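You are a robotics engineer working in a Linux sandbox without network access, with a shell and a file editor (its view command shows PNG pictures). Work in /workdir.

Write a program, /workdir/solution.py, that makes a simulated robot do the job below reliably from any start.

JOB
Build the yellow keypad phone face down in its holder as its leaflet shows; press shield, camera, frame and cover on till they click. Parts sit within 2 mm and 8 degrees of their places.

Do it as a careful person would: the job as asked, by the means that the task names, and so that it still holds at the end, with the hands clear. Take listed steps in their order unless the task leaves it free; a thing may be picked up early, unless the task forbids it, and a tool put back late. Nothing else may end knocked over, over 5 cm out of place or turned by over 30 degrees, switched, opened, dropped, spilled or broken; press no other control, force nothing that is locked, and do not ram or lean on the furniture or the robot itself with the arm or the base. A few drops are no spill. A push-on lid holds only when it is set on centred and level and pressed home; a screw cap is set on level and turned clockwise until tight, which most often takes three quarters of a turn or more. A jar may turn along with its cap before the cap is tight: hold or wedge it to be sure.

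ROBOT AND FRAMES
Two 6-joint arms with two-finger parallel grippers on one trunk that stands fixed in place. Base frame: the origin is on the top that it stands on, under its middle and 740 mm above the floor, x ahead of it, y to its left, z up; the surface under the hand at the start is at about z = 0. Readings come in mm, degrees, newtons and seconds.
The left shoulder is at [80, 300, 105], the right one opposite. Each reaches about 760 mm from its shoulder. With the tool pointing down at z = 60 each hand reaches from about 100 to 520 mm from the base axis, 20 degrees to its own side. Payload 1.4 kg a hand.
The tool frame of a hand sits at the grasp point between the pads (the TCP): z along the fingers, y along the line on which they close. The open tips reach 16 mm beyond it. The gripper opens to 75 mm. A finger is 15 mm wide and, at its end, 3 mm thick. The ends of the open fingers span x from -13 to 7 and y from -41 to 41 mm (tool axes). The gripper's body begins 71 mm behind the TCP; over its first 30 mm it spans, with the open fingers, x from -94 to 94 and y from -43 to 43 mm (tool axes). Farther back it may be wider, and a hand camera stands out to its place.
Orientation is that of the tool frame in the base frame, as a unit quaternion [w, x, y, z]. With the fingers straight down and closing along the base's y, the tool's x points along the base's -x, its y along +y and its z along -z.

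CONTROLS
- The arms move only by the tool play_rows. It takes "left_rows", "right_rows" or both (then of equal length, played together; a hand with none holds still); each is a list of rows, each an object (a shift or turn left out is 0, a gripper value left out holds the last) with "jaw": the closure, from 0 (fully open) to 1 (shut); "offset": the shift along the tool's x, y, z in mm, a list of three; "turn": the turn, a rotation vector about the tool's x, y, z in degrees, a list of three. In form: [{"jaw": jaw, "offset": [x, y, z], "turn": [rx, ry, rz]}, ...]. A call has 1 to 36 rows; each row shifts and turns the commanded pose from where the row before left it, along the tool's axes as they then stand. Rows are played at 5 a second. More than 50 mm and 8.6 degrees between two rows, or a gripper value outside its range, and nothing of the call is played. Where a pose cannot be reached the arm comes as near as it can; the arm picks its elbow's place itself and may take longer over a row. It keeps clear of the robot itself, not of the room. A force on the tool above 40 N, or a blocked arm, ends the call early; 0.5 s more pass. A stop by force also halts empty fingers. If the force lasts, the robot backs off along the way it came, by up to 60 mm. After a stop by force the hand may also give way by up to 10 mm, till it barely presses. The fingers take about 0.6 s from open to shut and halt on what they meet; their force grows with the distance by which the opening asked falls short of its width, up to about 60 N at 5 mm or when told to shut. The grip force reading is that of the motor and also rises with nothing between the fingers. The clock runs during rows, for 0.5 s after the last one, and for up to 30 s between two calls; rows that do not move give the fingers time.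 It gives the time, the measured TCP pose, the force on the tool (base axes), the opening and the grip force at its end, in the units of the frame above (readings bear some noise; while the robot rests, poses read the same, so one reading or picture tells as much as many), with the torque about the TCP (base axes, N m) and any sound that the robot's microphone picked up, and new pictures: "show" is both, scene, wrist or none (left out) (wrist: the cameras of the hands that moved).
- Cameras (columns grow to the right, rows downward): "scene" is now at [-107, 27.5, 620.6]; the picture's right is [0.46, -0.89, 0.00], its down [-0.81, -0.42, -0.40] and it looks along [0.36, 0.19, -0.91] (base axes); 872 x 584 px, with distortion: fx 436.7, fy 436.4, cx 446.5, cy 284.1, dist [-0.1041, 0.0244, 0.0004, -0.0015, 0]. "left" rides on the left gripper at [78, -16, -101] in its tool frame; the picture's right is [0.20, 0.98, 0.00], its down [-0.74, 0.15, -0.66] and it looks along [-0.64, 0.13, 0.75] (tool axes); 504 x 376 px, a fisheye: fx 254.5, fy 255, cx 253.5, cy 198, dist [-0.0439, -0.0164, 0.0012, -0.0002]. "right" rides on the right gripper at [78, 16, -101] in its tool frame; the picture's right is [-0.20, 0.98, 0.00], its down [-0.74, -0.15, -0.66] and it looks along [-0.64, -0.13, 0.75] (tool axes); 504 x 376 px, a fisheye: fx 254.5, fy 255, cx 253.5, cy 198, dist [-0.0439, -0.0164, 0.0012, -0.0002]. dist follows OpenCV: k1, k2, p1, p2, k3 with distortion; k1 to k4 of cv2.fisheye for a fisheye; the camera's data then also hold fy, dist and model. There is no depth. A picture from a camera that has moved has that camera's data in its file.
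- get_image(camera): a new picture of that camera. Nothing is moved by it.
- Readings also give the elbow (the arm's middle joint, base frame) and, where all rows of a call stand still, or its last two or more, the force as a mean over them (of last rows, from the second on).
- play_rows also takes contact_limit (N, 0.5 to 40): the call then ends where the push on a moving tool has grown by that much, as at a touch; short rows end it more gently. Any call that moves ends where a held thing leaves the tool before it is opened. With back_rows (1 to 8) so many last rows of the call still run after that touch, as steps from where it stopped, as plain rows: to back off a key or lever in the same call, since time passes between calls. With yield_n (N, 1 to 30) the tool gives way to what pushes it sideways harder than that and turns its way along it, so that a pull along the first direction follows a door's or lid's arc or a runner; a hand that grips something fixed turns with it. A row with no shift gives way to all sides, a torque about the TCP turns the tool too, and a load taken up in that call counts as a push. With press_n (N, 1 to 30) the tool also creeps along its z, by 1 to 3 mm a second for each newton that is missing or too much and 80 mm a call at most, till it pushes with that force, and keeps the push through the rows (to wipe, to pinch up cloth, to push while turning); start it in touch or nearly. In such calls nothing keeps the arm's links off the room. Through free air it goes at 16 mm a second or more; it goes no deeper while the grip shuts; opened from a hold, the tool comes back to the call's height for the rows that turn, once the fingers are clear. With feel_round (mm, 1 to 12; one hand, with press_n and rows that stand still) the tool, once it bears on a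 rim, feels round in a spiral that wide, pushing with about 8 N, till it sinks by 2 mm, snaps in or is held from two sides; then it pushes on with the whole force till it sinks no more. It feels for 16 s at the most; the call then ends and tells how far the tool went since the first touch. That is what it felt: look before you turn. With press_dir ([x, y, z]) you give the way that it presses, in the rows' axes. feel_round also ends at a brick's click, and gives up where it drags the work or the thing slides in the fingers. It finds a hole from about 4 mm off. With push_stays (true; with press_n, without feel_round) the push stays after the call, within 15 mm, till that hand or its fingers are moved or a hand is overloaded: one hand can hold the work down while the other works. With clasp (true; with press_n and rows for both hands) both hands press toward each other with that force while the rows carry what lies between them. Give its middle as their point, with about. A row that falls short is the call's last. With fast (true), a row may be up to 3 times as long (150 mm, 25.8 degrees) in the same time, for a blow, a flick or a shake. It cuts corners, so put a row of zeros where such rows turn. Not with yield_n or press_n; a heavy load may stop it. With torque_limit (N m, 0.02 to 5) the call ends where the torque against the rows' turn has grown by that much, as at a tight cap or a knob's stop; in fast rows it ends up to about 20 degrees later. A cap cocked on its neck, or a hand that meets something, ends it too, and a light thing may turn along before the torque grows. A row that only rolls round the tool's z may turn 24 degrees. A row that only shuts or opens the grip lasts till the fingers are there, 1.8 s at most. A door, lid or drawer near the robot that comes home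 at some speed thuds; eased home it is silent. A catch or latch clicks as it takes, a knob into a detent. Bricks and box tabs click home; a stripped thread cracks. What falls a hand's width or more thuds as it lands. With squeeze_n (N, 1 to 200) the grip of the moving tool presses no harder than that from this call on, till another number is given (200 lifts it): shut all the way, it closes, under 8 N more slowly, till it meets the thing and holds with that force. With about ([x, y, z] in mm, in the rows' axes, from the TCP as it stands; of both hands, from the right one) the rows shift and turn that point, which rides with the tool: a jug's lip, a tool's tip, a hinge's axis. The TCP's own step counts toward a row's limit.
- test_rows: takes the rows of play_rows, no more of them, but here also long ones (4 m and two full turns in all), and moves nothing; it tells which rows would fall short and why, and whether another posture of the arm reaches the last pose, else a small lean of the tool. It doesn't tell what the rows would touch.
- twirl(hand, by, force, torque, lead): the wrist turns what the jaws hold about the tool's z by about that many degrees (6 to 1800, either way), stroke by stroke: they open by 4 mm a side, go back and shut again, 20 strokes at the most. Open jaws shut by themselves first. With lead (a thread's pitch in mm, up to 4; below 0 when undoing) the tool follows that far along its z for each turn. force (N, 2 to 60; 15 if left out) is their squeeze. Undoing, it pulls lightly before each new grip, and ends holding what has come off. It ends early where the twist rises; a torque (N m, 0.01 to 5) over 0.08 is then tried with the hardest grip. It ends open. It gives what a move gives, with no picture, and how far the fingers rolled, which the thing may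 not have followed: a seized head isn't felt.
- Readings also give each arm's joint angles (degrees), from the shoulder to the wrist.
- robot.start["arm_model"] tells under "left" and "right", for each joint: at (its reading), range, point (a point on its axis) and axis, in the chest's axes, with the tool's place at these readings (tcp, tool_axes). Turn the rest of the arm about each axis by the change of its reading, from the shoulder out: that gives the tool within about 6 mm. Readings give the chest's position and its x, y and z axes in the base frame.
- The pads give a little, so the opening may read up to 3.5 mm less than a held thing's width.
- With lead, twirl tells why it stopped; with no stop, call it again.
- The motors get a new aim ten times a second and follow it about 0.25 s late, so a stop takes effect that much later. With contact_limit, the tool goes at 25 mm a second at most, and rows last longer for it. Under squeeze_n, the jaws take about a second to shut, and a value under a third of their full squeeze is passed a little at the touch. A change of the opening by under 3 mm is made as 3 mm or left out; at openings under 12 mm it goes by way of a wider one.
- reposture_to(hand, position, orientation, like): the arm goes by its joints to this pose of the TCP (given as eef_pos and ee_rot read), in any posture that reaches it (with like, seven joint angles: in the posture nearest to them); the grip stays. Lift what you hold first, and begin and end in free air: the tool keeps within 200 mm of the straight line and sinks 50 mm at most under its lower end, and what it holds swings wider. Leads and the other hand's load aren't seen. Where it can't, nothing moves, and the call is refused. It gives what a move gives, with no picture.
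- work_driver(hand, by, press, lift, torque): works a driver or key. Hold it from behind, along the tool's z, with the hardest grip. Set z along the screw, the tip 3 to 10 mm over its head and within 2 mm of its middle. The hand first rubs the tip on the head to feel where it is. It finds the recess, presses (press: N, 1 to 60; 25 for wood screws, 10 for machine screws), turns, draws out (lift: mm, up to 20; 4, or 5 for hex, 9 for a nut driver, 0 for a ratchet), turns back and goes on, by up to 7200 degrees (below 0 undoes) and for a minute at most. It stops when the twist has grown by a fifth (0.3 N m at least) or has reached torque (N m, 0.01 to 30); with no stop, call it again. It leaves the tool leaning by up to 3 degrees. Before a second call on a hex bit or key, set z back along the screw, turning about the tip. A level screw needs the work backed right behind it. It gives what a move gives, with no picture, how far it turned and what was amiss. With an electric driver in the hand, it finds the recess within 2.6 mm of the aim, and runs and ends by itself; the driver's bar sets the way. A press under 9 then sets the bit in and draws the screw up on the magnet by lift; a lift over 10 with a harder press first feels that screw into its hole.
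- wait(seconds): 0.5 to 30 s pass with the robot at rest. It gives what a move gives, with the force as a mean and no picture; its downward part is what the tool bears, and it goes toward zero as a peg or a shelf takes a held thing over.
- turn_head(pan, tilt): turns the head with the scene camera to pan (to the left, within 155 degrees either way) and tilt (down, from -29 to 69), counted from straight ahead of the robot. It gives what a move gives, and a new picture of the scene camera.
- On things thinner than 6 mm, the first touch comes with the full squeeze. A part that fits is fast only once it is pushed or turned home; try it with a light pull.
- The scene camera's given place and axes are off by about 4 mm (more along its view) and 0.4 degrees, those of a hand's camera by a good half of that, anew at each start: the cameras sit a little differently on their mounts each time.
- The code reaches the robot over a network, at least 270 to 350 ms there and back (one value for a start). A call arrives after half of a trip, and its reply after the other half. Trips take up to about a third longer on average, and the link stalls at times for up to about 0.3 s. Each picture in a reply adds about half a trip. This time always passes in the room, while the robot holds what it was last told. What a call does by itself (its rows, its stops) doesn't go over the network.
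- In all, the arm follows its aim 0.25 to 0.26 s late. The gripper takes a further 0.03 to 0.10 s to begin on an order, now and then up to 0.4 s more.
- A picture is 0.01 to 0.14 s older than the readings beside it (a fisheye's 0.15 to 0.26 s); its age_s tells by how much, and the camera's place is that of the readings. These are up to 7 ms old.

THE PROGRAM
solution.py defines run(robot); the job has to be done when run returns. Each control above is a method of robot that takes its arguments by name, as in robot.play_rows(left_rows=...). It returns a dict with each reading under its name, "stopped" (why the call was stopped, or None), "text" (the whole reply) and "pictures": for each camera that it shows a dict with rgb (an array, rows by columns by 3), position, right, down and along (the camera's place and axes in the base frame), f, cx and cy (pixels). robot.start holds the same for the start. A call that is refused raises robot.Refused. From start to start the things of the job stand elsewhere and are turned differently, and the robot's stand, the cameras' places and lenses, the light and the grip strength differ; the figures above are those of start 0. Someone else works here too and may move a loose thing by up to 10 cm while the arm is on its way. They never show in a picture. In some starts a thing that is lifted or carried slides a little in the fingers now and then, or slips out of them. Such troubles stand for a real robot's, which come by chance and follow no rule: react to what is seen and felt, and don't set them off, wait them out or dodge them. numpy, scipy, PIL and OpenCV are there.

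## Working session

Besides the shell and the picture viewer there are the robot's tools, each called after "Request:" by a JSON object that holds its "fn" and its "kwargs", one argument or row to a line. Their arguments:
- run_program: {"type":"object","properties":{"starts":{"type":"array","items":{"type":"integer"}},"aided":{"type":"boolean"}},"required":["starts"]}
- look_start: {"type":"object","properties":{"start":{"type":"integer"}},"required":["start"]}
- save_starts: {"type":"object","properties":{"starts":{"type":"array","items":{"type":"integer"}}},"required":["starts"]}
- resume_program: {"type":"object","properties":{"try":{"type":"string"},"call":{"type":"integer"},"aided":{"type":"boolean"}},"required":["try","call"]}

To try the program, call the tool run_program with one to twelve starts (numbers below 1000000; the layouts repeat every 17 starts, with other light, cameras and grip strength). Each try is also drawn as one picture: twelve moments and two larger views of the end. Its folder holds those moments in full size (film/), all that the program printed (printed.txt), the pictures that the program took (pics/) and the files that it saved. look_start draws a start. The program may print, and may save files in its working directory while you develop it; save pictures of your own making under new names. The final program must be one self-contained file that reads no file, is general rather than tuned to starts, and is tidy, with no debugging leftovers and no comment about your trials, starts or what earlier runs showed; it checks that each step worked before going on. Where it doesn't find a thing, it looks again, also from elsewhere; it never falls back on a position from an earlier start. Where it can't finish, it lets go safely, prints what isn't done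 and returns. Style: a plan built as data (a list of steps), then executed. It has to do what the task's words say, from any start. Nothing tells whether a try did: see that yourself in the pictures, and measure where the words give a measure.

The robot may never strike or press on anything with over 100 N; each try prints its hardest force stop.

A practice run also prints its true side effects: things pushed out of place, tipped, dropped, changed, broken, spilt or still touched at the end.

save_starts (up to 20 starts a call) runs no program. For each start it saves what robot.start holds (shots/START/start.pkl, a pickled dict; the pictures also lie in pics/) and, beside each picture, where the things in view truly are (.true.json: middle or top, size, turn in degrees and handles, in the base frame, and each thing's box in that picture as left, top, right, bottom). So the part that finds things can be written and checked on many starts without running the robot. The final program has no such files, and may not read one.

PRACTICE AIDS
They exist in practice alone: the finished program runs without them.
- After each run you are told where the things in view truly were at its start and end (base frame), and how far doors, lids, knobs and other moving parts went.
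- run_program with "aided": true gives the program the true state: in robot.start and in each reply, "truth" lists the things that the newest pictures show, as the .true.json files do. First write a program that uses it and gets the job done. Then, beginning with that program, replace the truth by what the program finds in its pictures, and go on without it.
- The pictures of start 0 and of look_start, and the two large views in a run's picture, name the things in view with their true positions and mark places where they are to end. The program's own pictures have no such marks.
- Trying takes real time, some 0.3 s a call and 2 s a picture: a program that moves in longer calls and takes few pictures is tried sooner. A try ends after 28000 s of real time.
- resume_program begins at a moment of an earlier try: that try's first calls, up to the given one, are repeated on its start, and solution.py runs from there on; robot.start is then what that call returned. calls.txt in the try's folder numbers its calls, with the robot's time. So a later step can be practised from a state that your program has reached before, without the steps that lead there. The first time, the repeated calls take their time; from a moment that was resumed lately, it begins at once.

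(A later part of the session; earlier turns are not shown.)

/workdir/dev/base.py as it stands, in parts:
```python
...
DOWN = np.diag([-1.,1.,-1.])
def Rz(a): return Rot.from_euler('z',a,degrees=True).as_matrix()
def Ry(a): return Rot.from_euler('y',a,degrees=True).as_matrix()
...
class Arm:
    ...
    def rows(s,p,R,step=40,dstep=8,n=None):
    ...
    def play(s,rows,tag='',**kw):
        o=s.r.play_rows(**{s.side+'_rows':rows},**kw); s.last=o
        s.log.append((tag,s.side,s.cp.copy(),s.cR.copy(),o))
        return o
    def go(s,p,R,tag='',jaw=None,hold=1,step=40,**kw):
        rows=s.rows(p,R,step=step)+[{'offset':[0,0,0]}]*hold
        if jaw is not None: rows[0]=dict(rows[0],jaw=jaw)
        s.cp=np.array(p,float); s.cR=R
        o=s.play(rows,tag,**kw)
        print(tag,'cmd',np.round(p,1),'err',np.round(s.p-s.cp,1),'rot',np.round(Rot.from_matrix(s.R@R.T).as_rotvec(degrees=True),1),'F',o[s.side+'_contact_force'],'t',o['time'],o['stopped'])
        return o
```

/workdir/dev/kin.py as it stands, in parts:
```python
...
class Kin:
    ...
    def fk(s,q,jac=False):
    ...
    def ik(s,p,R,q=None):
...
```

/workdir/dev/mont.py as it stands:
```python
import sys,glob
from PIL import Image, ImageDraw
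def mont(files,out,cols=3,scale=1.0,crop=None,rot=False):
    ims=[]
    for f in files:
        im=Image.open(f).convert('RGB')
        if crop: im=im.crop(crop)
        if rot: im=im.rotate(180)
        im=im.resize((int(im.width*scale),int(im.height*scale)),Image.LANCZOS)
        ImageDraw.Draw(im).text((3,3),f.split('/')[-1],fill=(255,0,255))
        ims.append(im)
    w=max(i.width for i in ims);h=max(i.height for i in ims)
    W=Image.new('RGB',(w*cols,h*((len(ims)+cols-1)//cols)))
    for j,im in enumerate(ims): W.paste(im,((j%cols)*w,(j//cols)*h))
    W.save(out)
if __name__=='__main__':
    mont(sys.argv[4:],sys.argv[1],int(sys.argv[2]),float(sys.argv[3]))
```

View /workdir/tmp/a.png

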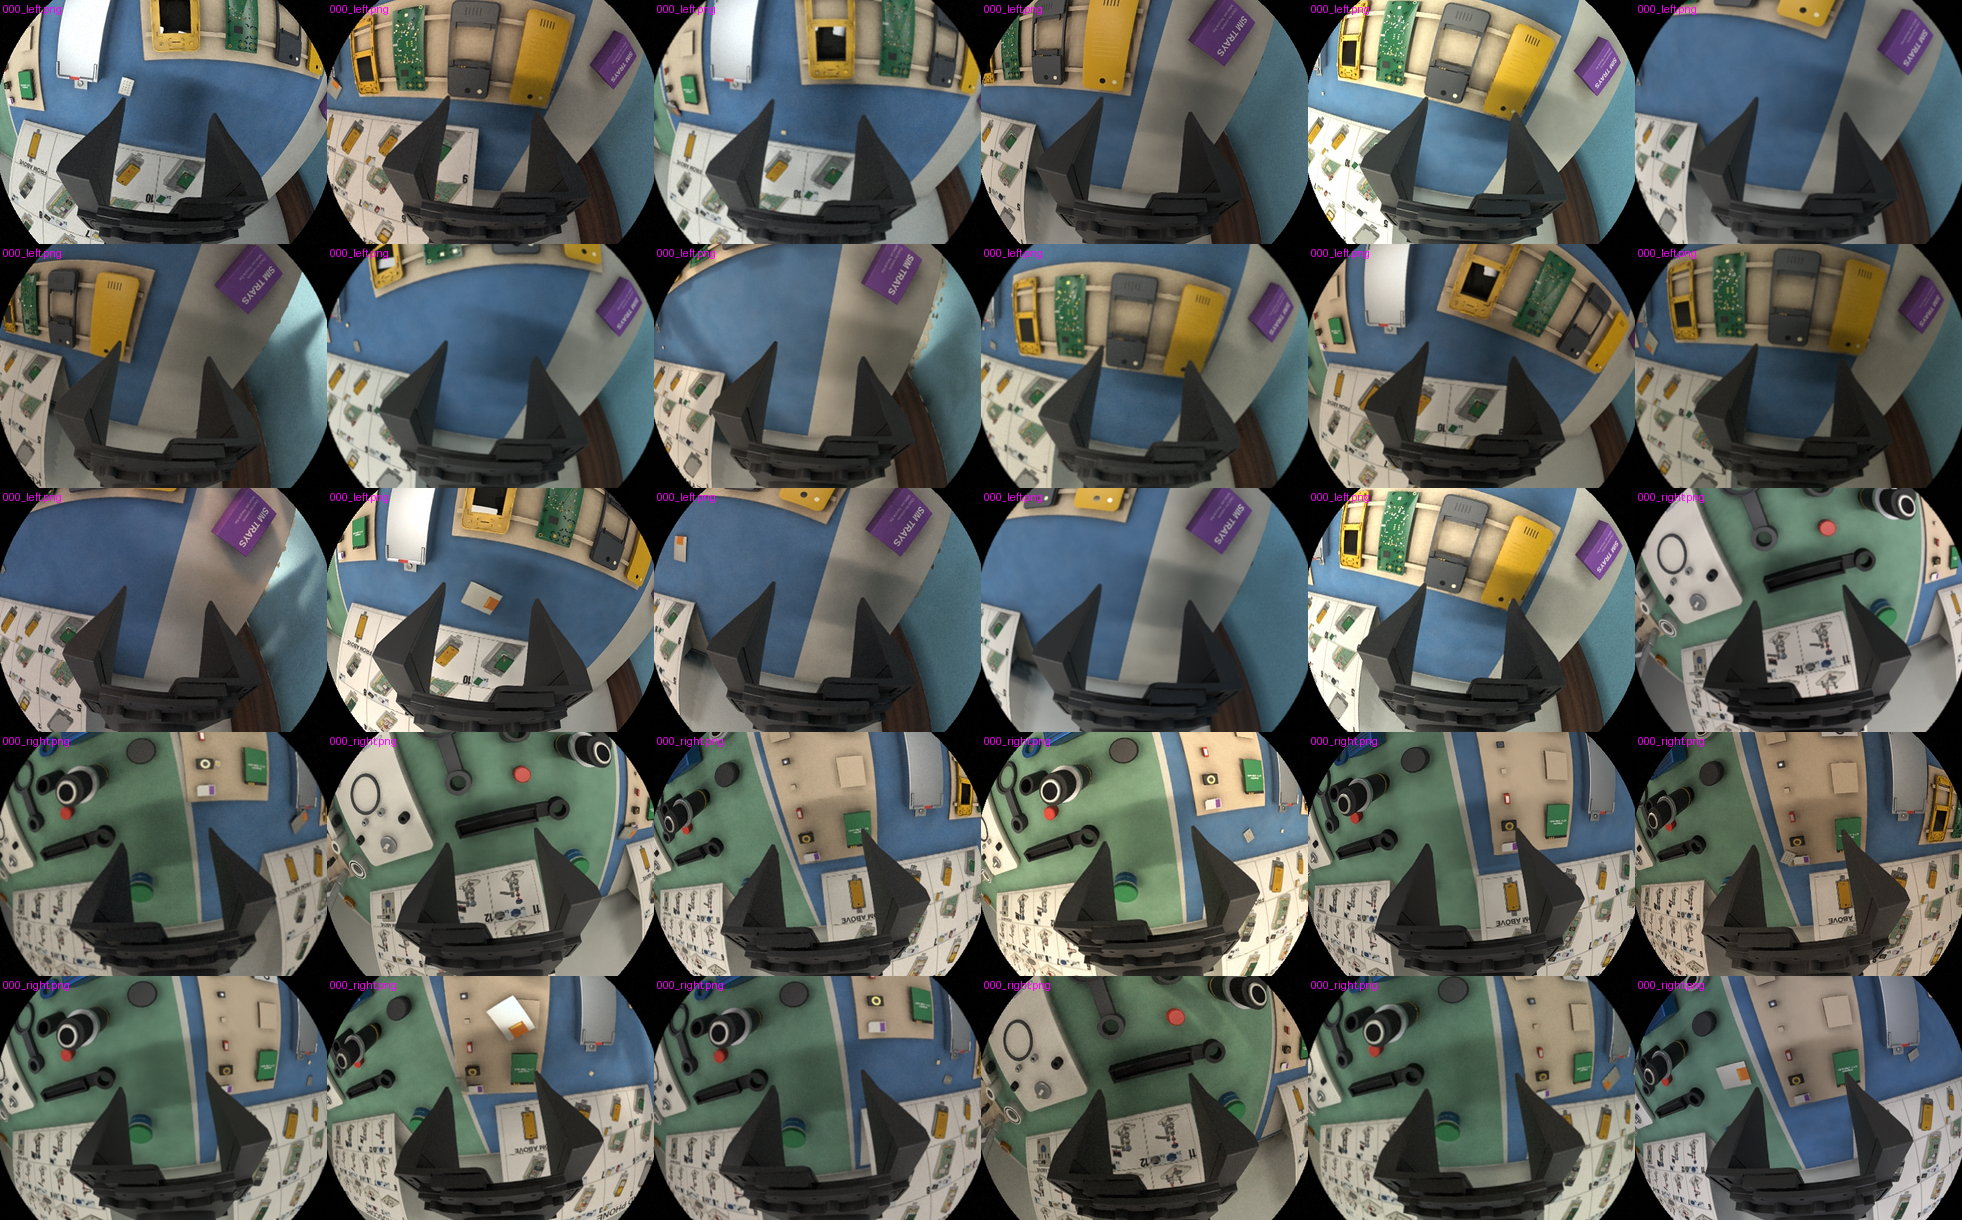

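```bash
cd /workdir; cat dev/base.py > solution.py; sed -n '4,$p' dev/kin.py >> solution.py; cat >> solution.py <<'E'

def look_pose(target, yaw, tilt, tipz, back):
    """tool pose whose fingertips are 'back' mm beyond the target, at height tipz"""
    R=Rz(yaw)@Ry(-tilt)@DOWN
    tip=np.array([target[0],target[1],tipz])+Rz(yaw)@np.array([back,0,0])
    return tip-16*R[:,2],R

def run(robot):
    log=[]; t0=time.time()
    T={t['name']:t for t in robot.start['truth']}
    L=Arm(robot,'left',log); Rr=Arm(robot,'right',log)
    K=Kin(robot.start,'left')
    def ok(p,R):
        q,e=K.ik(np.array(p,float),R); return e<0.1 and np.all(q>K.rng[:,0]+2) and np.all(q<K.rng[:,1]-2)
    # friction test
    p0=np.array([350,150,90.]); L.go(p0,DOWN,'f0')
    q0,_=K.ik(p0,DOWN)
    out=[]
    for ph,(sg,n,st) in enumerate([(1,12,0.2),(-1,24,0.2),(1,24,0.15)]):
        for i in range(n):
            q0=q0+sg*st*np.array([1,1,1,1,1,1])
            p,R=K.fk(q0); rows=L.rows(p,R); L.cp=p; L.cR=R
            o=L.play(rows,'fr')
    for i in range(3):
        o=robot.wait(seconds=2); L.last=o; log.append(('wait','left',L.cp.copy(),L.cR.copy(),o))
    print('real',time.time()-t0)
    tg={'shell':(324,299),'board':(339,384),'frame':(354,469),'cover':(369,553),'holder':(355,150),'key':(265,42),'ear':(246,-36),'cam':(321,-33),'spk':(436,-29),'bat':(433,48),'disp':(156,266),'shield':(122,89)}
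    for name in ['cover','frame','board','shell','holder','bat','spk','cam','ear','key']:
        c=tg[name]; az=np.degrees(np.arctan2(c[1]-300,c[0]-60))
        big=name in('cover','frame','board','shell','holder')
        views=[(0,0,50,60),(60,10,50,50),(-60,10,50,50),(0,30,50,110),(0,30,50,60)] if big else [(az,25,48,80),(az+50,25,48,80),(az-50,25,48,80),(az,0,48,40)]
        for yaw,tilt,tz,back in views:
            if name=='holder': tz+=12
            p,R=look_pose(c,yaw,tilt,tz,back)
            if p[0]>520: p[0]=520
            if not ok(p,R): print('skip',name,yaw,tilt); continue
            L.go(p,R,name,show='wrist',hold=2)
    print('real',time.time()-t0)
    L.go([330,150,110],DOWN,'up')
    for y in (270,150,40):
        for z,tilt,x in ((130,50,510),(250,70,560)):
            p,R=np.array([x,y,z]),Ry(-tilt)@DOWN
            if ok(p,R): L.go(p,R,'leaf',show='wrist',hold=2)
    print('real',time.time()-t0)
    pickle.dump(log,open('log.pkl','wb'))
E
```

```text
(no output)
```

Request:
{"fn": "run_program", "kwargs": {
  "starts": [10],
  "aided": true
}}

```text
start 10: the program ran to its end; ended at 207 s after 109 calls; force stops 0; side effects: none; picture: runs/004_start10/film.png
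truly, at the start (base frame, mm): front shell middle [324.0, 299.0, 18.0], turned -100.0 degrees; rubber keypad middle [265.0, 42.0, 16.0], turned -88.0 degrees; display module middle [156.0, 266.0, 2.0], turned 23.0 degrees; blue earpiece middle [246.0, -36.0, 15.0], turned -88.0 degrees; circuit board middle [339.0, 384.0, 15.0], turned -100.0 degrees; torch lamp middle [228.0, -54.0, 8.0], turned -1.0 degrees; vibration motor middle [396.0, -30.0, 16.0], turned -88.0 degrees; ringer speaker middle [436.0, -29.0, 15.0], turned -88.0 degrees; sim card middle [474.0, -28.0, 13.0], turned -88.0 degrees; green battery middle [433.0, 48.0, 16.0], turned -88.0 degrees; shield can middle [122.0, 89.0, 2.0], turned 2.0 degrees; square camera middle [321.0, -33.0, 15.0], turned -88.0 degrees; inner frame middle [354.0, 469.0, 18.0], turned -100.0 degrees; battery cover middle [369.0, 553.0, 17.0], turned -100.0 degrees; screen bracket middle [425.0, -264.0, 9.0], turned -90.0 degrees; dimmer knob middle [365.0, -242.0, 9.0], turned -90.0 degrees
truly, at the end (base frame, mm): front shell middle [324.0, 299.0, 18.0], turned -100.0 degrees; rubber keypad middle [265.0, 42.0, 16.0], turned -88.0 degrees; display module middle [156.0, 266.0, 2.0], turned 23.0 degrees; blue earpiece middle [246.0, -36.0, 15.0], turned -88.0 degrees; torch lamp middle [228.0, -54.0, 8.0], turned -1.0 degrees; vibration motor middle [396.0, -30.0, 16.0], turned -88.0 degrees; ringer speaker middle [436.0, -29.0, 15.0], turned -88.0 degrees; sim card middle [474.0, -28.0, 13.0], turned -88.0 degrees; green battery middle [433.0, 48.0, 16.0], turned -88.0 degrees; shield can middle [122.0, 89.0, 2.0], turned 2.0 degrees; square camera middle [321.0, -33.0, 15.0], turned -88.0 degrees; inner frame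 middle [354.0, 469.0, 18.0], turned -100.0 degrees; battery cover middle [369.0, 553.0, 17.0], turned -100.0 degrees; screen bracket middle [425.0, -264.0, 9.0], turned -90.0 degrees; dimmer knob middle [365.0, -242.0, 9.0], turned -90.0 degrees; spacer tube middle [305.0, -242.0, 23.0], turned -90.0 degrees
3.0, -1.1, 0.2] t 144.9 None
holder cmd [407.  150.   75.9] err [ 0.   3.2 -3.6] rot [ 0.   0.7 -0.6] F [2.3, -1.8, 0.2] t 146.7 None
bat cmd [493.7   7.   62.5] err [-0.3  5.7  6.6] rot [-0.4 -1.   0.6] F [-3.7, 1.5, -0.6] t 149.2 None
bat cmd [503.4  68.1  62.5] err [-2.5  0.4 -4.9] rot [-0.1  0.3 -0.9] F [-0.4, 0.4, -1.7] t 152.1 None
bat cmd [440.6 -24.8  62.5] err [-1.1  4.3  4.2] rot [-0.3 -0.8  0.6] F [-3.3, 2.6, -0.3] t 156.1 None
skip bat -34.04308696212051 0
skip spk -41.18592516570965 25
skip spk 8.814074834290352 25
skip spk -91.18592516570965 25
skip spk -41.18592516570965 0
cam cmd [366.2 -90.6  62.5] err [-2.5  3.  -4.5] rot [ 0.3  0.3 -0.4] F [2.6, -2.4, 0.8] t 158.6 None
cam cmd [394.2 -35.4  62.5] err [-5.2  1.1 -5.3] rot [ 0.5  0.4 -0.9] F [-0.7, 2.1, -1.6] t 161.4 None
cam cmd [ 305.9 -104.7   62.5] err [-0.5  4.7  2.4] rot [-0.4 -0.6  0.3] F [-1.5, 1.2, -0.5] t 165.5 None
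skip cam -51.91122711902468 0
ear cmd [ 281.5 -100.1   62.5] err [-1.3  3.4 -5. ] rot [ 0.7  0.3 -0.5] F [2.4, -2.8, 0.9] t 168.2 None
ear cmd [317.9 -50.   62.5] err [-5.2  1.7 -5.4] rot [ 0.5  0.3 -1. ] F [-1.4, 0.5, -1.7] t 171.1 None
ear cmd [ 219.7 -104.4   62.5] err [-0.9  4.9  1.6] rot [-0.3 -0.6  0.5] F [-1.7, 1.4, -1.6] t 175.1 None
ear cmd [265.4 -71.   64. ] err [-4.7  2.2  3.6] rot [-0.6 -0.3 -0.7] F [-1.4, 4.0, -1.2] t 178.0 None
key cmd [310.6 -15.3  62.5] err [-3.   1.5 -1.7] rot [ 0.7  0.3 -0.2] F [1.0, -3.1, 0.8] t 180.2 None
key cmd [338.2  40.   62.5] err [-3.9  1.7 -2.1] rot [ 0.2  0.2 -0.8] F [1.3, -0.7, -0.5] t 183.1 None
key cmd [250.4 -29.8  62.5] err [-0.6  4.2  0.8] rot [-0.3 -0.7  0.4] F [-1.5, 1.6, -0.4] t 187.1 None
key cmd [289.9  10.7  64. ] err [-5.1  1.6  1.3] rot [-0.6 -0.1 -0.7] F [-4.0, 4.7, -1.0] t 189.9 None
real 175.48468613624573
up cmd [330 150 110] err [ 0.4  1.9 -1.4] rot [-0.1 -0.3 -0.7] F [1.0, -0.7, 0.5] t 192.6 None
leaf cmd [510 270 130] err [-1.9  1.1  0.5] rot [-0.1  0.2  0.5] F [1.9, -1.3, 1.0] t 195.3 None
leaf cmd [560 270 250] err [ -4.7  -0.5 -10.9] rot [-0.3  1.9 -0. ] F [0.3, -0.2, -1.5] t 197.5 None
leaf cmd [510 150 130] err [-1.4  1.1  4.9] rot [-0.2 -0.9 -0.5] F [-1.1, 0.6, 0.3] t 199.9 None
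leaf cmd [560 150 250] err [-4.9  0.  -9.9] rot [ 0.1  1.5 -0.5] F [-1.1, 0.1, -0.1] t 202.2 None
leaf cmd [510  40 130] err [-2.9  3.2  4.7] rot [-0.  -0.6 -0.8] F [-2.0, 1.9, -0.9] t 204.7 None
leaf cmd [560  40 250] err [ -4.3  -0.6 -15.3] rot [ 0.9  1.9 -0.5] F [-0.3, -0.6, -2.0] t 206.9 None
real 191.80250096321106
```

```bash
cd /workdir/dev; cat > an1.py <<'E'
from kin import *
log=pickle.load(open('../runs/004_start10/log.pkl','rb'))
st=pickle.load(open('../shots/10/start.pkl','rb'))
K=Kin(st,'left'); side='left'
q0=None
np.set_printoptions(linewidth=200,suppress=True)
for tag,side,cp,cR,o in log:
    if tag not in('f0','fr','wait'): continue
    q=np.array(o[side+'_joint angles'])[[0,1,3,4,5,6]]
    qc,e=K.ik(cp,cR,q)
    if q0 is None: q0=qc
    print(tag,o['time'],round(qc[0]-q0[0],2),np.round(q-q0,1),np.round(q-qc,1),o['left_eef_pos'],o['left_contact_force'])
E
python3 an1.py; ls ../runs/004_start10/pics/*.png | wc -l; grep -c . ../runs/004_start10/printed.txt; grep real ../runs/004_start10/printed.txt
```

```text
f0 1.7 0.0 [ 0.2  0.4 -0.3  0.3 -0.4 -0.2] [ 0.2  0.4 -0.3  0.3 -0.4 -0.2] [348.7, 148.0, 89.3] [4.9, -1.3, 0.3]
fr 2.8 0.2 [ 0.3  0.5  0.2  0.1 -0.1  0.1] [ 0.1  0.3 -0.  -0.1 -0.3 -0.1] [347.5, 148.8, 87.3] [1.8, -0.8, 0.8]
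fr 3.9 0.4 [ 0.3  0.4  0.4  0.1 -0.1  0.1] [-0.1 -0.  -0.  -0.2 -0.5 -0.3] [346.7, 148.8, 86.9] [3.3, -0.9, 1.7]
fr 4.9 0.6 [0.5 0.4 0.7 0.2 0.2 0.2] [-0.1 -0.2  0.  -0.3 -0.4 -0.4] [345.0, 149.4, 85.4] [1.8, 0.0, 1.1]
fr 6.0 0.8 [0.7 0.4 1.1 0.3 0.5 0.4] [-0.1 -0.4  0.2 -0.4 -0.3 -0.4] [342.8, 150.0, 84.1] [2.7, -1.6, -0.7]
fr 7.1 1.0 [0.8 0.4 1.2 0.3 0.5 0.5] [-0.2 -0.6  0.2 -0.6 -0.5 -0.5] [341.8, 149.4, 83.8] [0.3, -0.1, 1.3]
fr 8.2 1.2 [1.1 0.5 1.4 0.4 0.8 0.6] [-0.1 -0.7  0.2 -0.7 -0.4 -0.6] [340.4, 149.8, 82.7] [-0.2, 0.4, 0.6]
fr 9.3 1.4 [1.3 0.9 1.4 0.9 1.1 1. ] [-0.1 -0.5 -0.  -0.4 -0.3 -0.4] [338.4, 150.4, 80.9] [-2.2, 1.9, -1.7]
fr 10.4 1.6 [1.4 1.1 1.6 1.1 1.1 1.3] [-0.2 -0.5 -0.  -0.4 -0.5 -0.3] [336.4, 150.7, 79.4] [-1.0, 0.8, 0.6]
fr 11.5 1.8 [1.7 1.1 1.7 1.1 1.5 1.5] [-0.1 -0.7 -0.1 -0.6 -0.3 -0.3] [335.6, 149.9, 79.0] [0.2, 1.0, 0.2]
fr 12.6 2.0 [1.9 1.4 1.8 1.5 1.8 1.6] [-0.1 -0.6 -0.2 -0.4 -0.2 -0.4] [333.7, 150.6, 77.3] [-2.2, 1.5, 0.1]
fr 13.6 2.2 [1.9 1.5 2.1 1.5 1.8 1.6] [-0.3 -0.7 -0.1 -0.6 -0.4 -0.6] [332.0, 151.1, 75.8] [0.4, -0.1, 0.8]
fr 14.7 2.4 [2.2 2.  2.2 2.2 2.  1.8] [-0.2 -0.4 -0.2 -0.1 -0.4 -0.6] [328.6, 151.6, 74.2] [-0.5, 1.3, -0.7]
fr 15.8 2.2 [2.1 2.  2.2 2.1 2.  2. ] [-0.1 -0.2 -0.1 -0.  -0.2 -0.2] [329.0, 151.7, 73.8] [0.9, -0.1, -0.1]
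fr 16.8 2.0 [2.  2.  2.1 2.1 2.  1.9] [ 0.  -0.   0.1  0.1 -0.  -0.1] [329.1, 152.3, 73.9] [-2.2, 0.9, -1.1]
fr 17.9 1.8 [1.9 2.  2.1 1.9 2.  1.9] [0.1 0.2 0.3 0.2 0.2 0.1] [330.1, 152.3, 74.0] [-0.5, 0.1, -0.8]
fr 19.0 1.6 [1.9 2.  2.1 1.8 1.8 1.9] [0.3 0.4 0.5 0.3 0.2 0.3] [330.8, 152.1, 73.7] [0.3, -0.7, -1.3]
fr 20.0 1.4 [1.7 1.9 2.1 1.4 1.8 1.8] [0.3 0.5 0.7 0.1 0.4 0.4] [332.7, 152.0, 73.9] [-0.1, -0.2, -0.6]
fr 21.1 1.2 [1.4 1.9 2.  1.4 1.8 1.7] [0.2 0.7 0.8 0.3 0.6 0.5] [333.9, 153.0, 74.3] [-1.1, -0.3, -0.7]
fr 22.2 1.0 [1.3 1.8 1.8 1.2 1.5 1.2] [0.3 0.8 0.8 0.3 0.5 0.2] [335.5, 152.5, 75.0] [-0.7, 1.5, -0.9]
fr 23.2 0.8 [1.  1.7 1.4 1.1 1.1 1. ] [0.2 0.9 0.6 0.4 0.3 0.2] [337.8, 152.4, 77.1] [-0.2, 0.0, -1.3]
fr 24.3 0.6 [0.9 1.3 1.4 0.6 1.1 1. ] [0.3 0.7 0.8 0.1 0.5 0.4] [340.0, 151.5, 78.9] [1.0, -0.8, -0.9]
fr 25.4 0.4 [0.5 1.2 1.1 0.6 0.8 0.7] [0.1 0.8 0.7 0.3 0.4 0.3] [341.9, 152.4, 80.2] [0.9, -1.2, -0.4]
fr 26.4 0.2 [0.4 1.  0.8 0.5 0.6 0.3] [0.2 0.8 0.6 0.4 0.4 0.1] [344.2, 151.7, 82.3] [2.7, -0.8, -0.2]
fr 27.5 0.0 [0.3 0.9 0.8 0.3 0.4 0.2] [0.3 0.9 0.8 0.4 0.4 0.2] [344.8, 151.6, 83.2] [0.2, -0.3, -0.9]
fr 28.5 -0.2 [0.1 0.6 0.5 0.  0.3 0.2] [0.3 0.8 0.7 0.3 0.5 0.4] [347.7, 151.5, 85.2] [0.0, -0.3, -1.1]
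fr 29.6 -0.4 [-0.2  0.4  0.5 -0.3 -0.   0. ] [0.2 0.8 0.9 0.2 0.4 0.4] [349.1, 151.6, 86.3] [2.9, -1.2, -0.7]
fr 30.8 -0.6 [-0.4 -0.1  0.1 -0.7 -0.3 -0.3] [ 0.2  0.5  0.7 -0.   0.3  0.3] [352.9, 150.3, 90.3] [-3.3, 0.1, -0.8]
fr 31.9 -0.8 [-0.6 -0.2 -0.  -0.9 -0.4 -0.4] [ 0.2  0.6  0.8 -0.   0.4  0.4] [354.1, 150.7, 90.7] [-1.2, -0.1, -1.1]
fr 33.0 -1.0 [-0.6 -0.2 -0.6 -0.9 -0.4 -0.8] [0.4 0.8 0.4 0.2 0.6 0.2] [356.7, 149.9, 93.2] [0.5, -0.9, -0.7]
fr 34.0 -1.2 [-0.8 -0.2 -0.7 -0.9 -0.7 -0.8] [0.4 1.  0.5 0.4 0.5 0.4] [357.0, 149.9, 93.6] [-1.3, 0.0, -1.5]
fr 35.1 -1.4 [-1.  -0.5 -0.9 -1.2 -0.8 -0.9] [0.4 0.9 0.5 0.3 0.6 0.5] [360.1, 149.9, 96.4] [-2.7, 0.6, -2.0]
fr 36.2 -1.6 [-1.4 -0.6 -1.1 -1.3 -1.3 -1.5] [0.2 1.  0.5 0.4 0.3 0.1] [361.5, 150.8, 97.5] [-2.1, 0.0, -1.3]
fr 37.2 -1.8 [-1.6 -1.  -1.1 -1.5 -1.5 -1.5] [0.2 0.8 0.7 0.4 0.3 0.3] [362.6, 151.0, 99.6] [0.3, 0.0, -0.9]
fr 38.3 -2.0 [-2.  -1.3 -1.5 -1.6 -1.7 -1.7] [0.  0.7 0.5 0.5 0.3 0.3] [365.6, 151.3, 103.1] [1.1, -1.5, -1.4]
fr 39.4 -2.2 [-1.9 -1.5 -1.5 -1.9 -1.7 -1.8] [0.3 0.7 0.7 0.4 0.5 0.4] [366.4, 150.9, 104.0] [-0.9, 0.8, -2.3]
fr 40.5 -2.4 [-2.1 -1.9 -1.6 -2.4 -2.  -2.2] [0.3 0.5 0.8 0.1 0.4 0.2] [368.9, 150.5, 106.4] [0.0, 0.2, -0.2]
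fr 41.5 -2.25 [-2.1 -1.8 -1.6 -2.4 -2.1 -2.2] [ 0.2  0.4  0.6 -0.1  0.1  0.1] [369.0, 150.2, 106.3] [-0.8, 0.5, -1.1]
fr 42.6 -2.1 [-2.  -1.9 -1.6 -2.4 -2.  -2.2] [ 0.1  0.2  0.5 -0.2  0.1 -0.1] [368.8, 150.0, 106.2] [0.5, -0.4, -0.4]
fr 43.7 -1.95 [-2.  -1.8 -1.6 -2.3 -2.  -2.2] [-0.   0.1  0.3 -0.3 -0.1 -0.2] [368.4, 150.1, 106.2] [0.1, 0.2, -0.2]
fr 44.7 -1.8 [-1.8 -1.8 -1.6 -2.3 -1.8 -2.1] [ 0.  -0.   0.1 -0.4 -0.  -0.3] [368.3, 149.3, 106.2] [0.5, -0.2, 0.2]
fr 45.8 -1.65 [-1.8 -1.8 -1.6 -2.3 -1.9 -1.9] [-0.1 -0.2  0.  -0.6 -0.3 -0.2] [368.2, 149.2, 106.2] [0.7, 0.1, 0.8]
fr 46.9 -1.5 [-1.6 -1.8 -1.6 -2.3 -1.7 -1.9] [-0.1 -0.3 -0.1 -0.7 -0.2 -0.4] [367.7, 148.7, 106.0] [1.0, -1.0, 0.5]
fr 48.0 -1.35 [-1.6 -1.8 -1.5 -2.1 -1.7 -1.9] [-0.2 -0.5 -0.2 -0.7 -0.4 -0.5] [366.7, 149.1, 105.6] [0.1, 0.4, 0.9]
fr 49.0 -1.2 [-1.4 -1.7 -1.5 -1.8 -1.5 -1.8] [-0.2 -0.5 -0.3 -0.5 -0.3 -0.6] [365.2, 148.6, 104.9] [-0.5, -0.2, 0.3]
fr 50.1 -1.05 [-1.3 -1.6 -1.3 -1.6 -1.4 -1.4] [-0.2 -0.6 -0.3 -0.5 -0.4 -0.3] [363.4, 149.1, 103.5] [0.9, -0.8, 1.2]
fr 51.2 -0.9 [-1.1 -1.4 -1.1 -1.5 -1.3 -1.4] [-0.2 -0.5 -0.2 -0.5 -0.4 -0.5] [361.9, 148.9, 101.6] [2.6, 0.1, 0.6]
fr 52.2 -0.75 [-1.  -1.3 -0.8 -1.2 -1.2 -1.4] [-0.2 -0.6 -0.1 -0.4 -0.5 -0.6] [359.0, 149.5, 100.5] [-1.1, 0.9, 0.2]
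fr 53.3 -0.6 [-1.  -1.  -0.7 -0.7 -1.  -1.1] [-0.4 -0.4 -0.1 -0.  -0.4 -0.5] [357.2, 150.4, 98.2] [-1.4, 1.8, -0.5]
fr 54.4 -0.45 [-0.8 -1.  -0.7 -0.8 -1.  -1.1] [-0.3 -0.6 -0.3 -0.3 -0.6 -0.6] [356.6, 149.6, 98.0] [0.4, 1.1, 0.5]
fr 55.5 -0.3 [-0.6 -0.9 -0.7 -0.8 -0.6 -1.1] [-0.3 -0.6 -0.4 -0.4 -0.3 -0.8] [356.4, 149.4, 97.5] [0.2, 0.5, 1.4]
fr 56.5 -0.15 [-0.4 -0.9 -0.3 -0.6 -0.5 -0.7] [-0.2 -0.8 -0.2 -0.4 -0.4 -0.5] [354.3, 149.7, 96.1] [1.0, 0.4, 1.0]
fr 57.5 0.0 [-0.2 -0.6 -0.2 -0.4 -0.4 -0.7] [-0.2 -0.6 -0.2 -0.3 -0.4 -0.7] [352.6, 149.6, 94.4] [-0.2, 0.8, 0.4]
fr 58.7 0.15 [-0.2 -0.4 -0.1 -0.3 -0.3 -0.4] [-0.3 -0.6 -0.3 -0.4 -0.5 -0.5] [351.4, 149.8, 92.7] [-0.8, -0.3, 0.7]
fr 59.7 0.3 [ 0.  -0.2 -0.  -0.2 -0.3 -0.3] [-0.3 -0.5 -0.3 -0.4 -0.6 -0.6] [350.4, 149.2, 91.4] [1.6, 0.2, 2.0]
fr 60.8 0.45 [ 0.2 -0.1  0.5 -0.1  0.1 -0.2] [-0.2 -0.6  0.  -0.5 -0.4 -0.6] [348.1, 150.2, 89.4] [-1.1, 0.7, 0.5]
fr 61.8 0.6 [ 0.4 -0.1  0.5 -0.1  0.4  0. ] [-0.2 -0.7 -0.1 -0.6 -0.2 -0.6] [347.7, 150.1, 88.9] [1.1, 0.1, 1.3]
fr 62.9 0.75 [0.4 0.2 0.6 0.2 0.4 0.3] [-0.3 -0.6 -0.2 -0.5 -0.4 -0.4] [346.1, 150.2, 87.5] [-1.1, 1.8, -0.3]
fr 64.0 0.9 [0.6 0.2 0.9 0.1 0.4 0.5] [-0.3 -0.7 -0.  -0.7 -0.5 -0.4] [344.8, 149.6, 86.3] [0.5, -0.4, 1.1]
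fr 65.2 1.05 [0.8 0.5 1.  0.5 0.8 0.6] [-0.2 -0.6 -0.1 -0.5 -0.3 -0.4] [342.3, 150.4, 84.5] [-2.8, 1.6, -0.9]
fr 66.3 1.2 [0.8 0.7 1.3 0.7 0.8 0.5] [-0.4 -0.5  0.1 -0.4 -0.4 -0.7] [340.2, 151.6, 82.4] [-2.3, 1.0, 0.3]
wait 69.1 1.2 [0.8 0.7 1.3 0.7 0.8 0.5] [-0.4 -0.5  0.1 -0.4 -0.4 -0.7] [340.3, 151.5, 82.3] [-0.1, 0.3, 0.1]
wait 72.0 1.2 [0.8 0.7 1.3 0.7 0.8 0.5] [-0.4 -0.5  0.1 -0.4 -0.4 -0.7] [340.2, 151.4, 82.2] [-1.2, 1.2, 0.9]
wait 74.8 1.2 [0.9 0.7 1.4 0.7 0.8 0.5] [-0.3 -0.5  0.2 -0.4 -0.4 -0.7] [340.1, 151.4, 82.1] [-1.3, 0.6, -0.3]
47
56
real 62.195085525512695
real 175.48468613624573
real 191.80250096321106
```

```bash
cd /workdir/runs/004_start10/pics; ls *_left.png | tr '\n' ' '; python3 /workdir/dev/mont.py /workdir/tmp/a.png 7 0.55 $(ls *_left.png | tail -n +2)
```

```text
000_left.png 078_left.png 080_left.png 081_left.png 083_left.png 084_left.png 085_left.png 087_left.png 088_left.png 090_left.png 091_left.png 092_left.png 094_left.png 095_left.png 097_left.png 098_left.png 099_left.png 101_left.png 102_left.png 104_left.png 105_left.png 106_left.png 108_left.png 109_left.png 111_left.png 112_left.png 113_left.png 114_left.png 116_left.png 117_left.png 118_left.png 120_left.png 121_left.png 122_left.png 124_left.png 125_left.png 126_left.png 127_left.png 129_left.png 131_left.png 132_left.png 134_left.png 135_left.png 136_left.png 137_left.png 
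```

View /workdir/tmp/a.png

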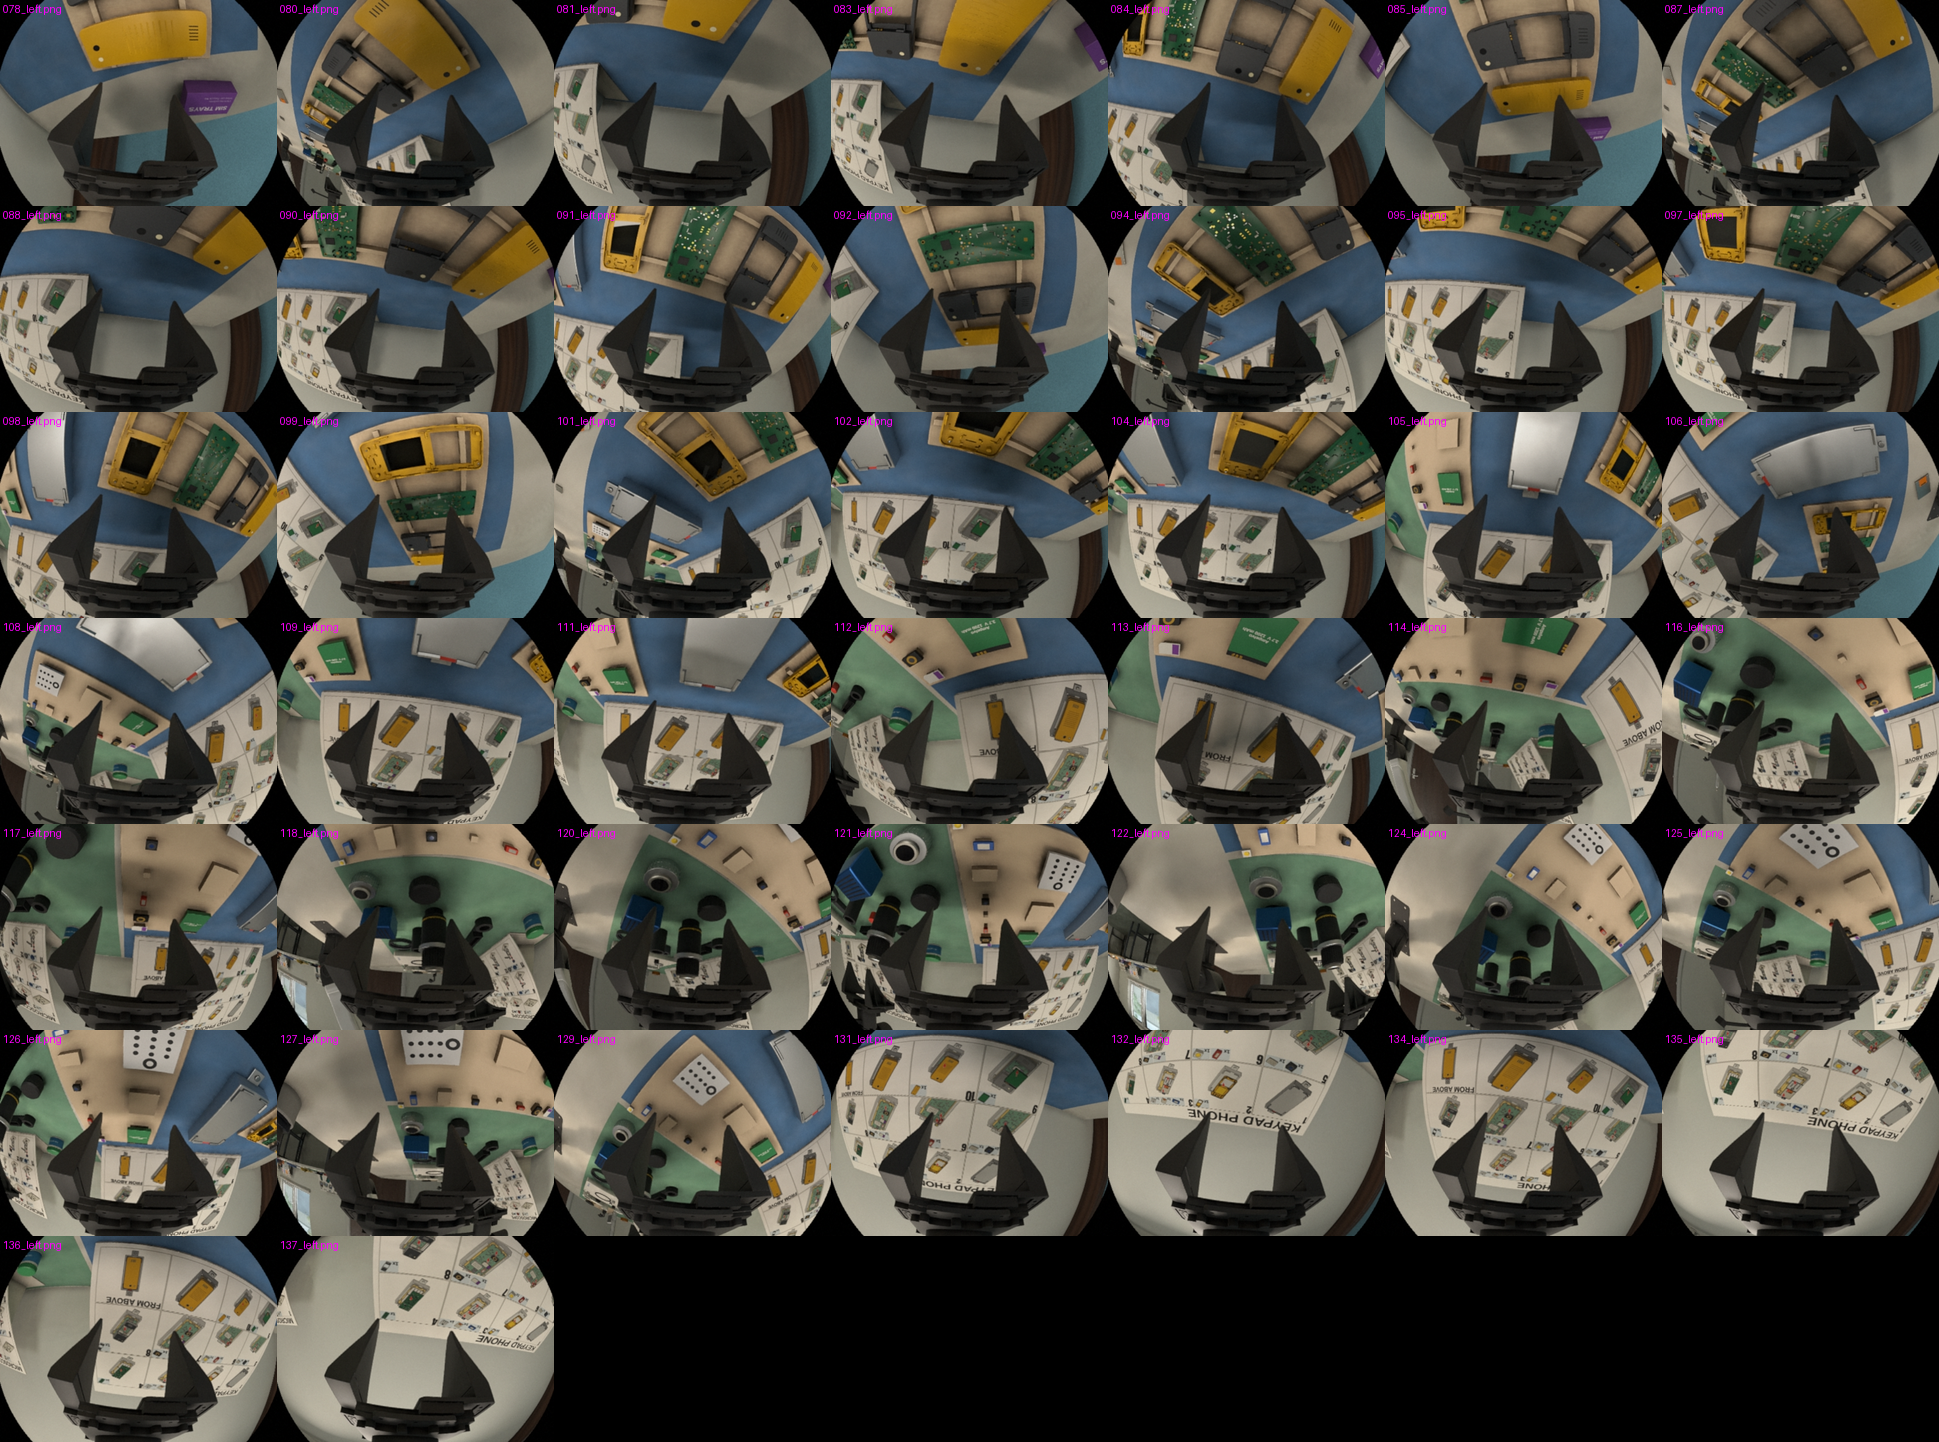

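```bash
cd /workdir/dev; cat > cam.py <<'E'
import numpy as np, cv2, json, pickle
from base import *
from PIL import Image
class Cam:
    def __init__(s,pic):
        s.rgb=pic['rgb']; s.p=np.array(pic['position'],float)
        u,_,vt=np.linalg.svd(np.array([pic['right'],pic['down'],pic['along']],float).T); s.R=u@vt
        s.f=np.array([pic['f'],pic['fy']]); s.c=np.array([pic['cx'],pic['cy']]); s.k=np.array(pic['dist']); s.fish=pic['model']=='fisheye'
    def projc(s,X):
        k=s.k
        if s.fish:
            r=np.hypot(X[...,0],X[...,1])+1e-9; t=np.arctan2(r,X[...,2]); t2=t*t
            d=t*(1+t2*(k[0]+t2*(k[1]+t2*(k[2]+t2*k[3]))))/r
            return X[...,:2]*d[...,None]*s.f+s.c
        x=X[...,0]/X[...,2];y=X[...,1]/X[...,2];r2=x*x+y*y
        d=1+r2*(k[0]+r2*(k[1]+r2*k[4]))
        return np.stack([x*d+2*k[2]*x*y+k[3]*(r2+2*x*x),y*d+k[2]*(r2+2*y*y)+2*k[3]*x*y],-1)*s.f+s.c
    def proj(s,X): return s.projc((X-s.p)@s.R)
    def rayc(s,uv):
        m=(np.asarray(uv,float)-s.c)/s.f;k=s.k
        if s.fish:
            d=np.hypot(m[...,0],m[...,1])+1e-9;t=d.copy()
            for _ in range(12):
                t2=t*t;t=d/(1+t2*(k[0]+t2*(k[1]+t2*(k[2]+t2*k[3]))))
            return np.concatenate([m*(np.sin(t)/d)[...,None],np.cos(t)[...,None]],-1)
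        x=m.copy()
        for _ in range(15):
            X=np.concatenate([x,np.ones_like(x[...,:1])],-1)
            x=x+m-(s.projc(X)-s.c)/s.f
        X=np.concatenate([x,np.ones_like(x[...,:1])],-1); return X/np.linalg.norm(X,axis=-1,keepdims=True)
    def onplane(s,uv,z):
        d=s.rayc(uv)@s.R.T; return s.p+d*((z-s.p[2])/d[...,2])[...,None]
    def ortho(s,c,R,w,h,res,interp=cv2.INTER_CUBIC):
        """view of plane through c with axes R[:,0] (right), R[:,1] (up)"""
        xs=(np.arange(int(round(w/res)))+.5)*res-w/2; ys=h/2-(np.arange(int(round(h/res)))+.5)*res
        X=np.asarray(c,float)+xs[None,:,None]*R[:,0]+ys[:,None,None]*R[:,1]
        uv=s.proj(X).astype(np.float32)
        return cv2.remap(s.rgb,uv[...,0],uv[...,1],interp)
def load(f):
    d=json.load(open(f.replace('.png','.json'))); d['rgb']=np.array(Image.open(f).convert('RGB')); return Cam(d)
def tile(ims,cols):
    h=max(i.shape[0] for i in ims);w=max(i.shape[1] for i in ims)
    W=np.zeros((h*((len(ims)+cols-1)//cols),w*cols,3),np.uint8)
    for j,im in enumerate(ims):
        if im.ndim==2: im=np.dstack([im]*3)
        W[(j//cols)*h:(j//cols)*h+im.shape[0],(j%cols)*w:(j%cols)*w+im.shape[1]]=np.clip(im,0,255)
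    return W
def save(im,f='/workdir/tmp/a.png'): Image.fromarray(np.clip(im,0,255).astype(np.uint8)).save(f)
E
python3 - <<'E'
from cam import *
P='../runs/004_start10/pics/%03d_left.png'
ims=[]
for n,c in ((99,(324,299,18)),(101,(324,299,18)),(92,(339,384,15)),(85,(354,469,22)),(106,(355,150,25))):
    k=load(P%n); ims.append(np.clip(k.ortho(c,Rz(-100 if n!=106 else -90),76,170,0.19)*1.3,0,255))
save(tile(ims,5))
ims=[]
for n in (132,135,137,131,134,136):
    k=load(P%n); ims.append(cv2.resize(k.rgb[::-1,::-1][130:],None,fx=1.9,fy=1.9,interpolation=cv2.INTER_CUBIC))
save(tile(ims,2),'../tmp/b.png')
E
```

```text
(no output)
```

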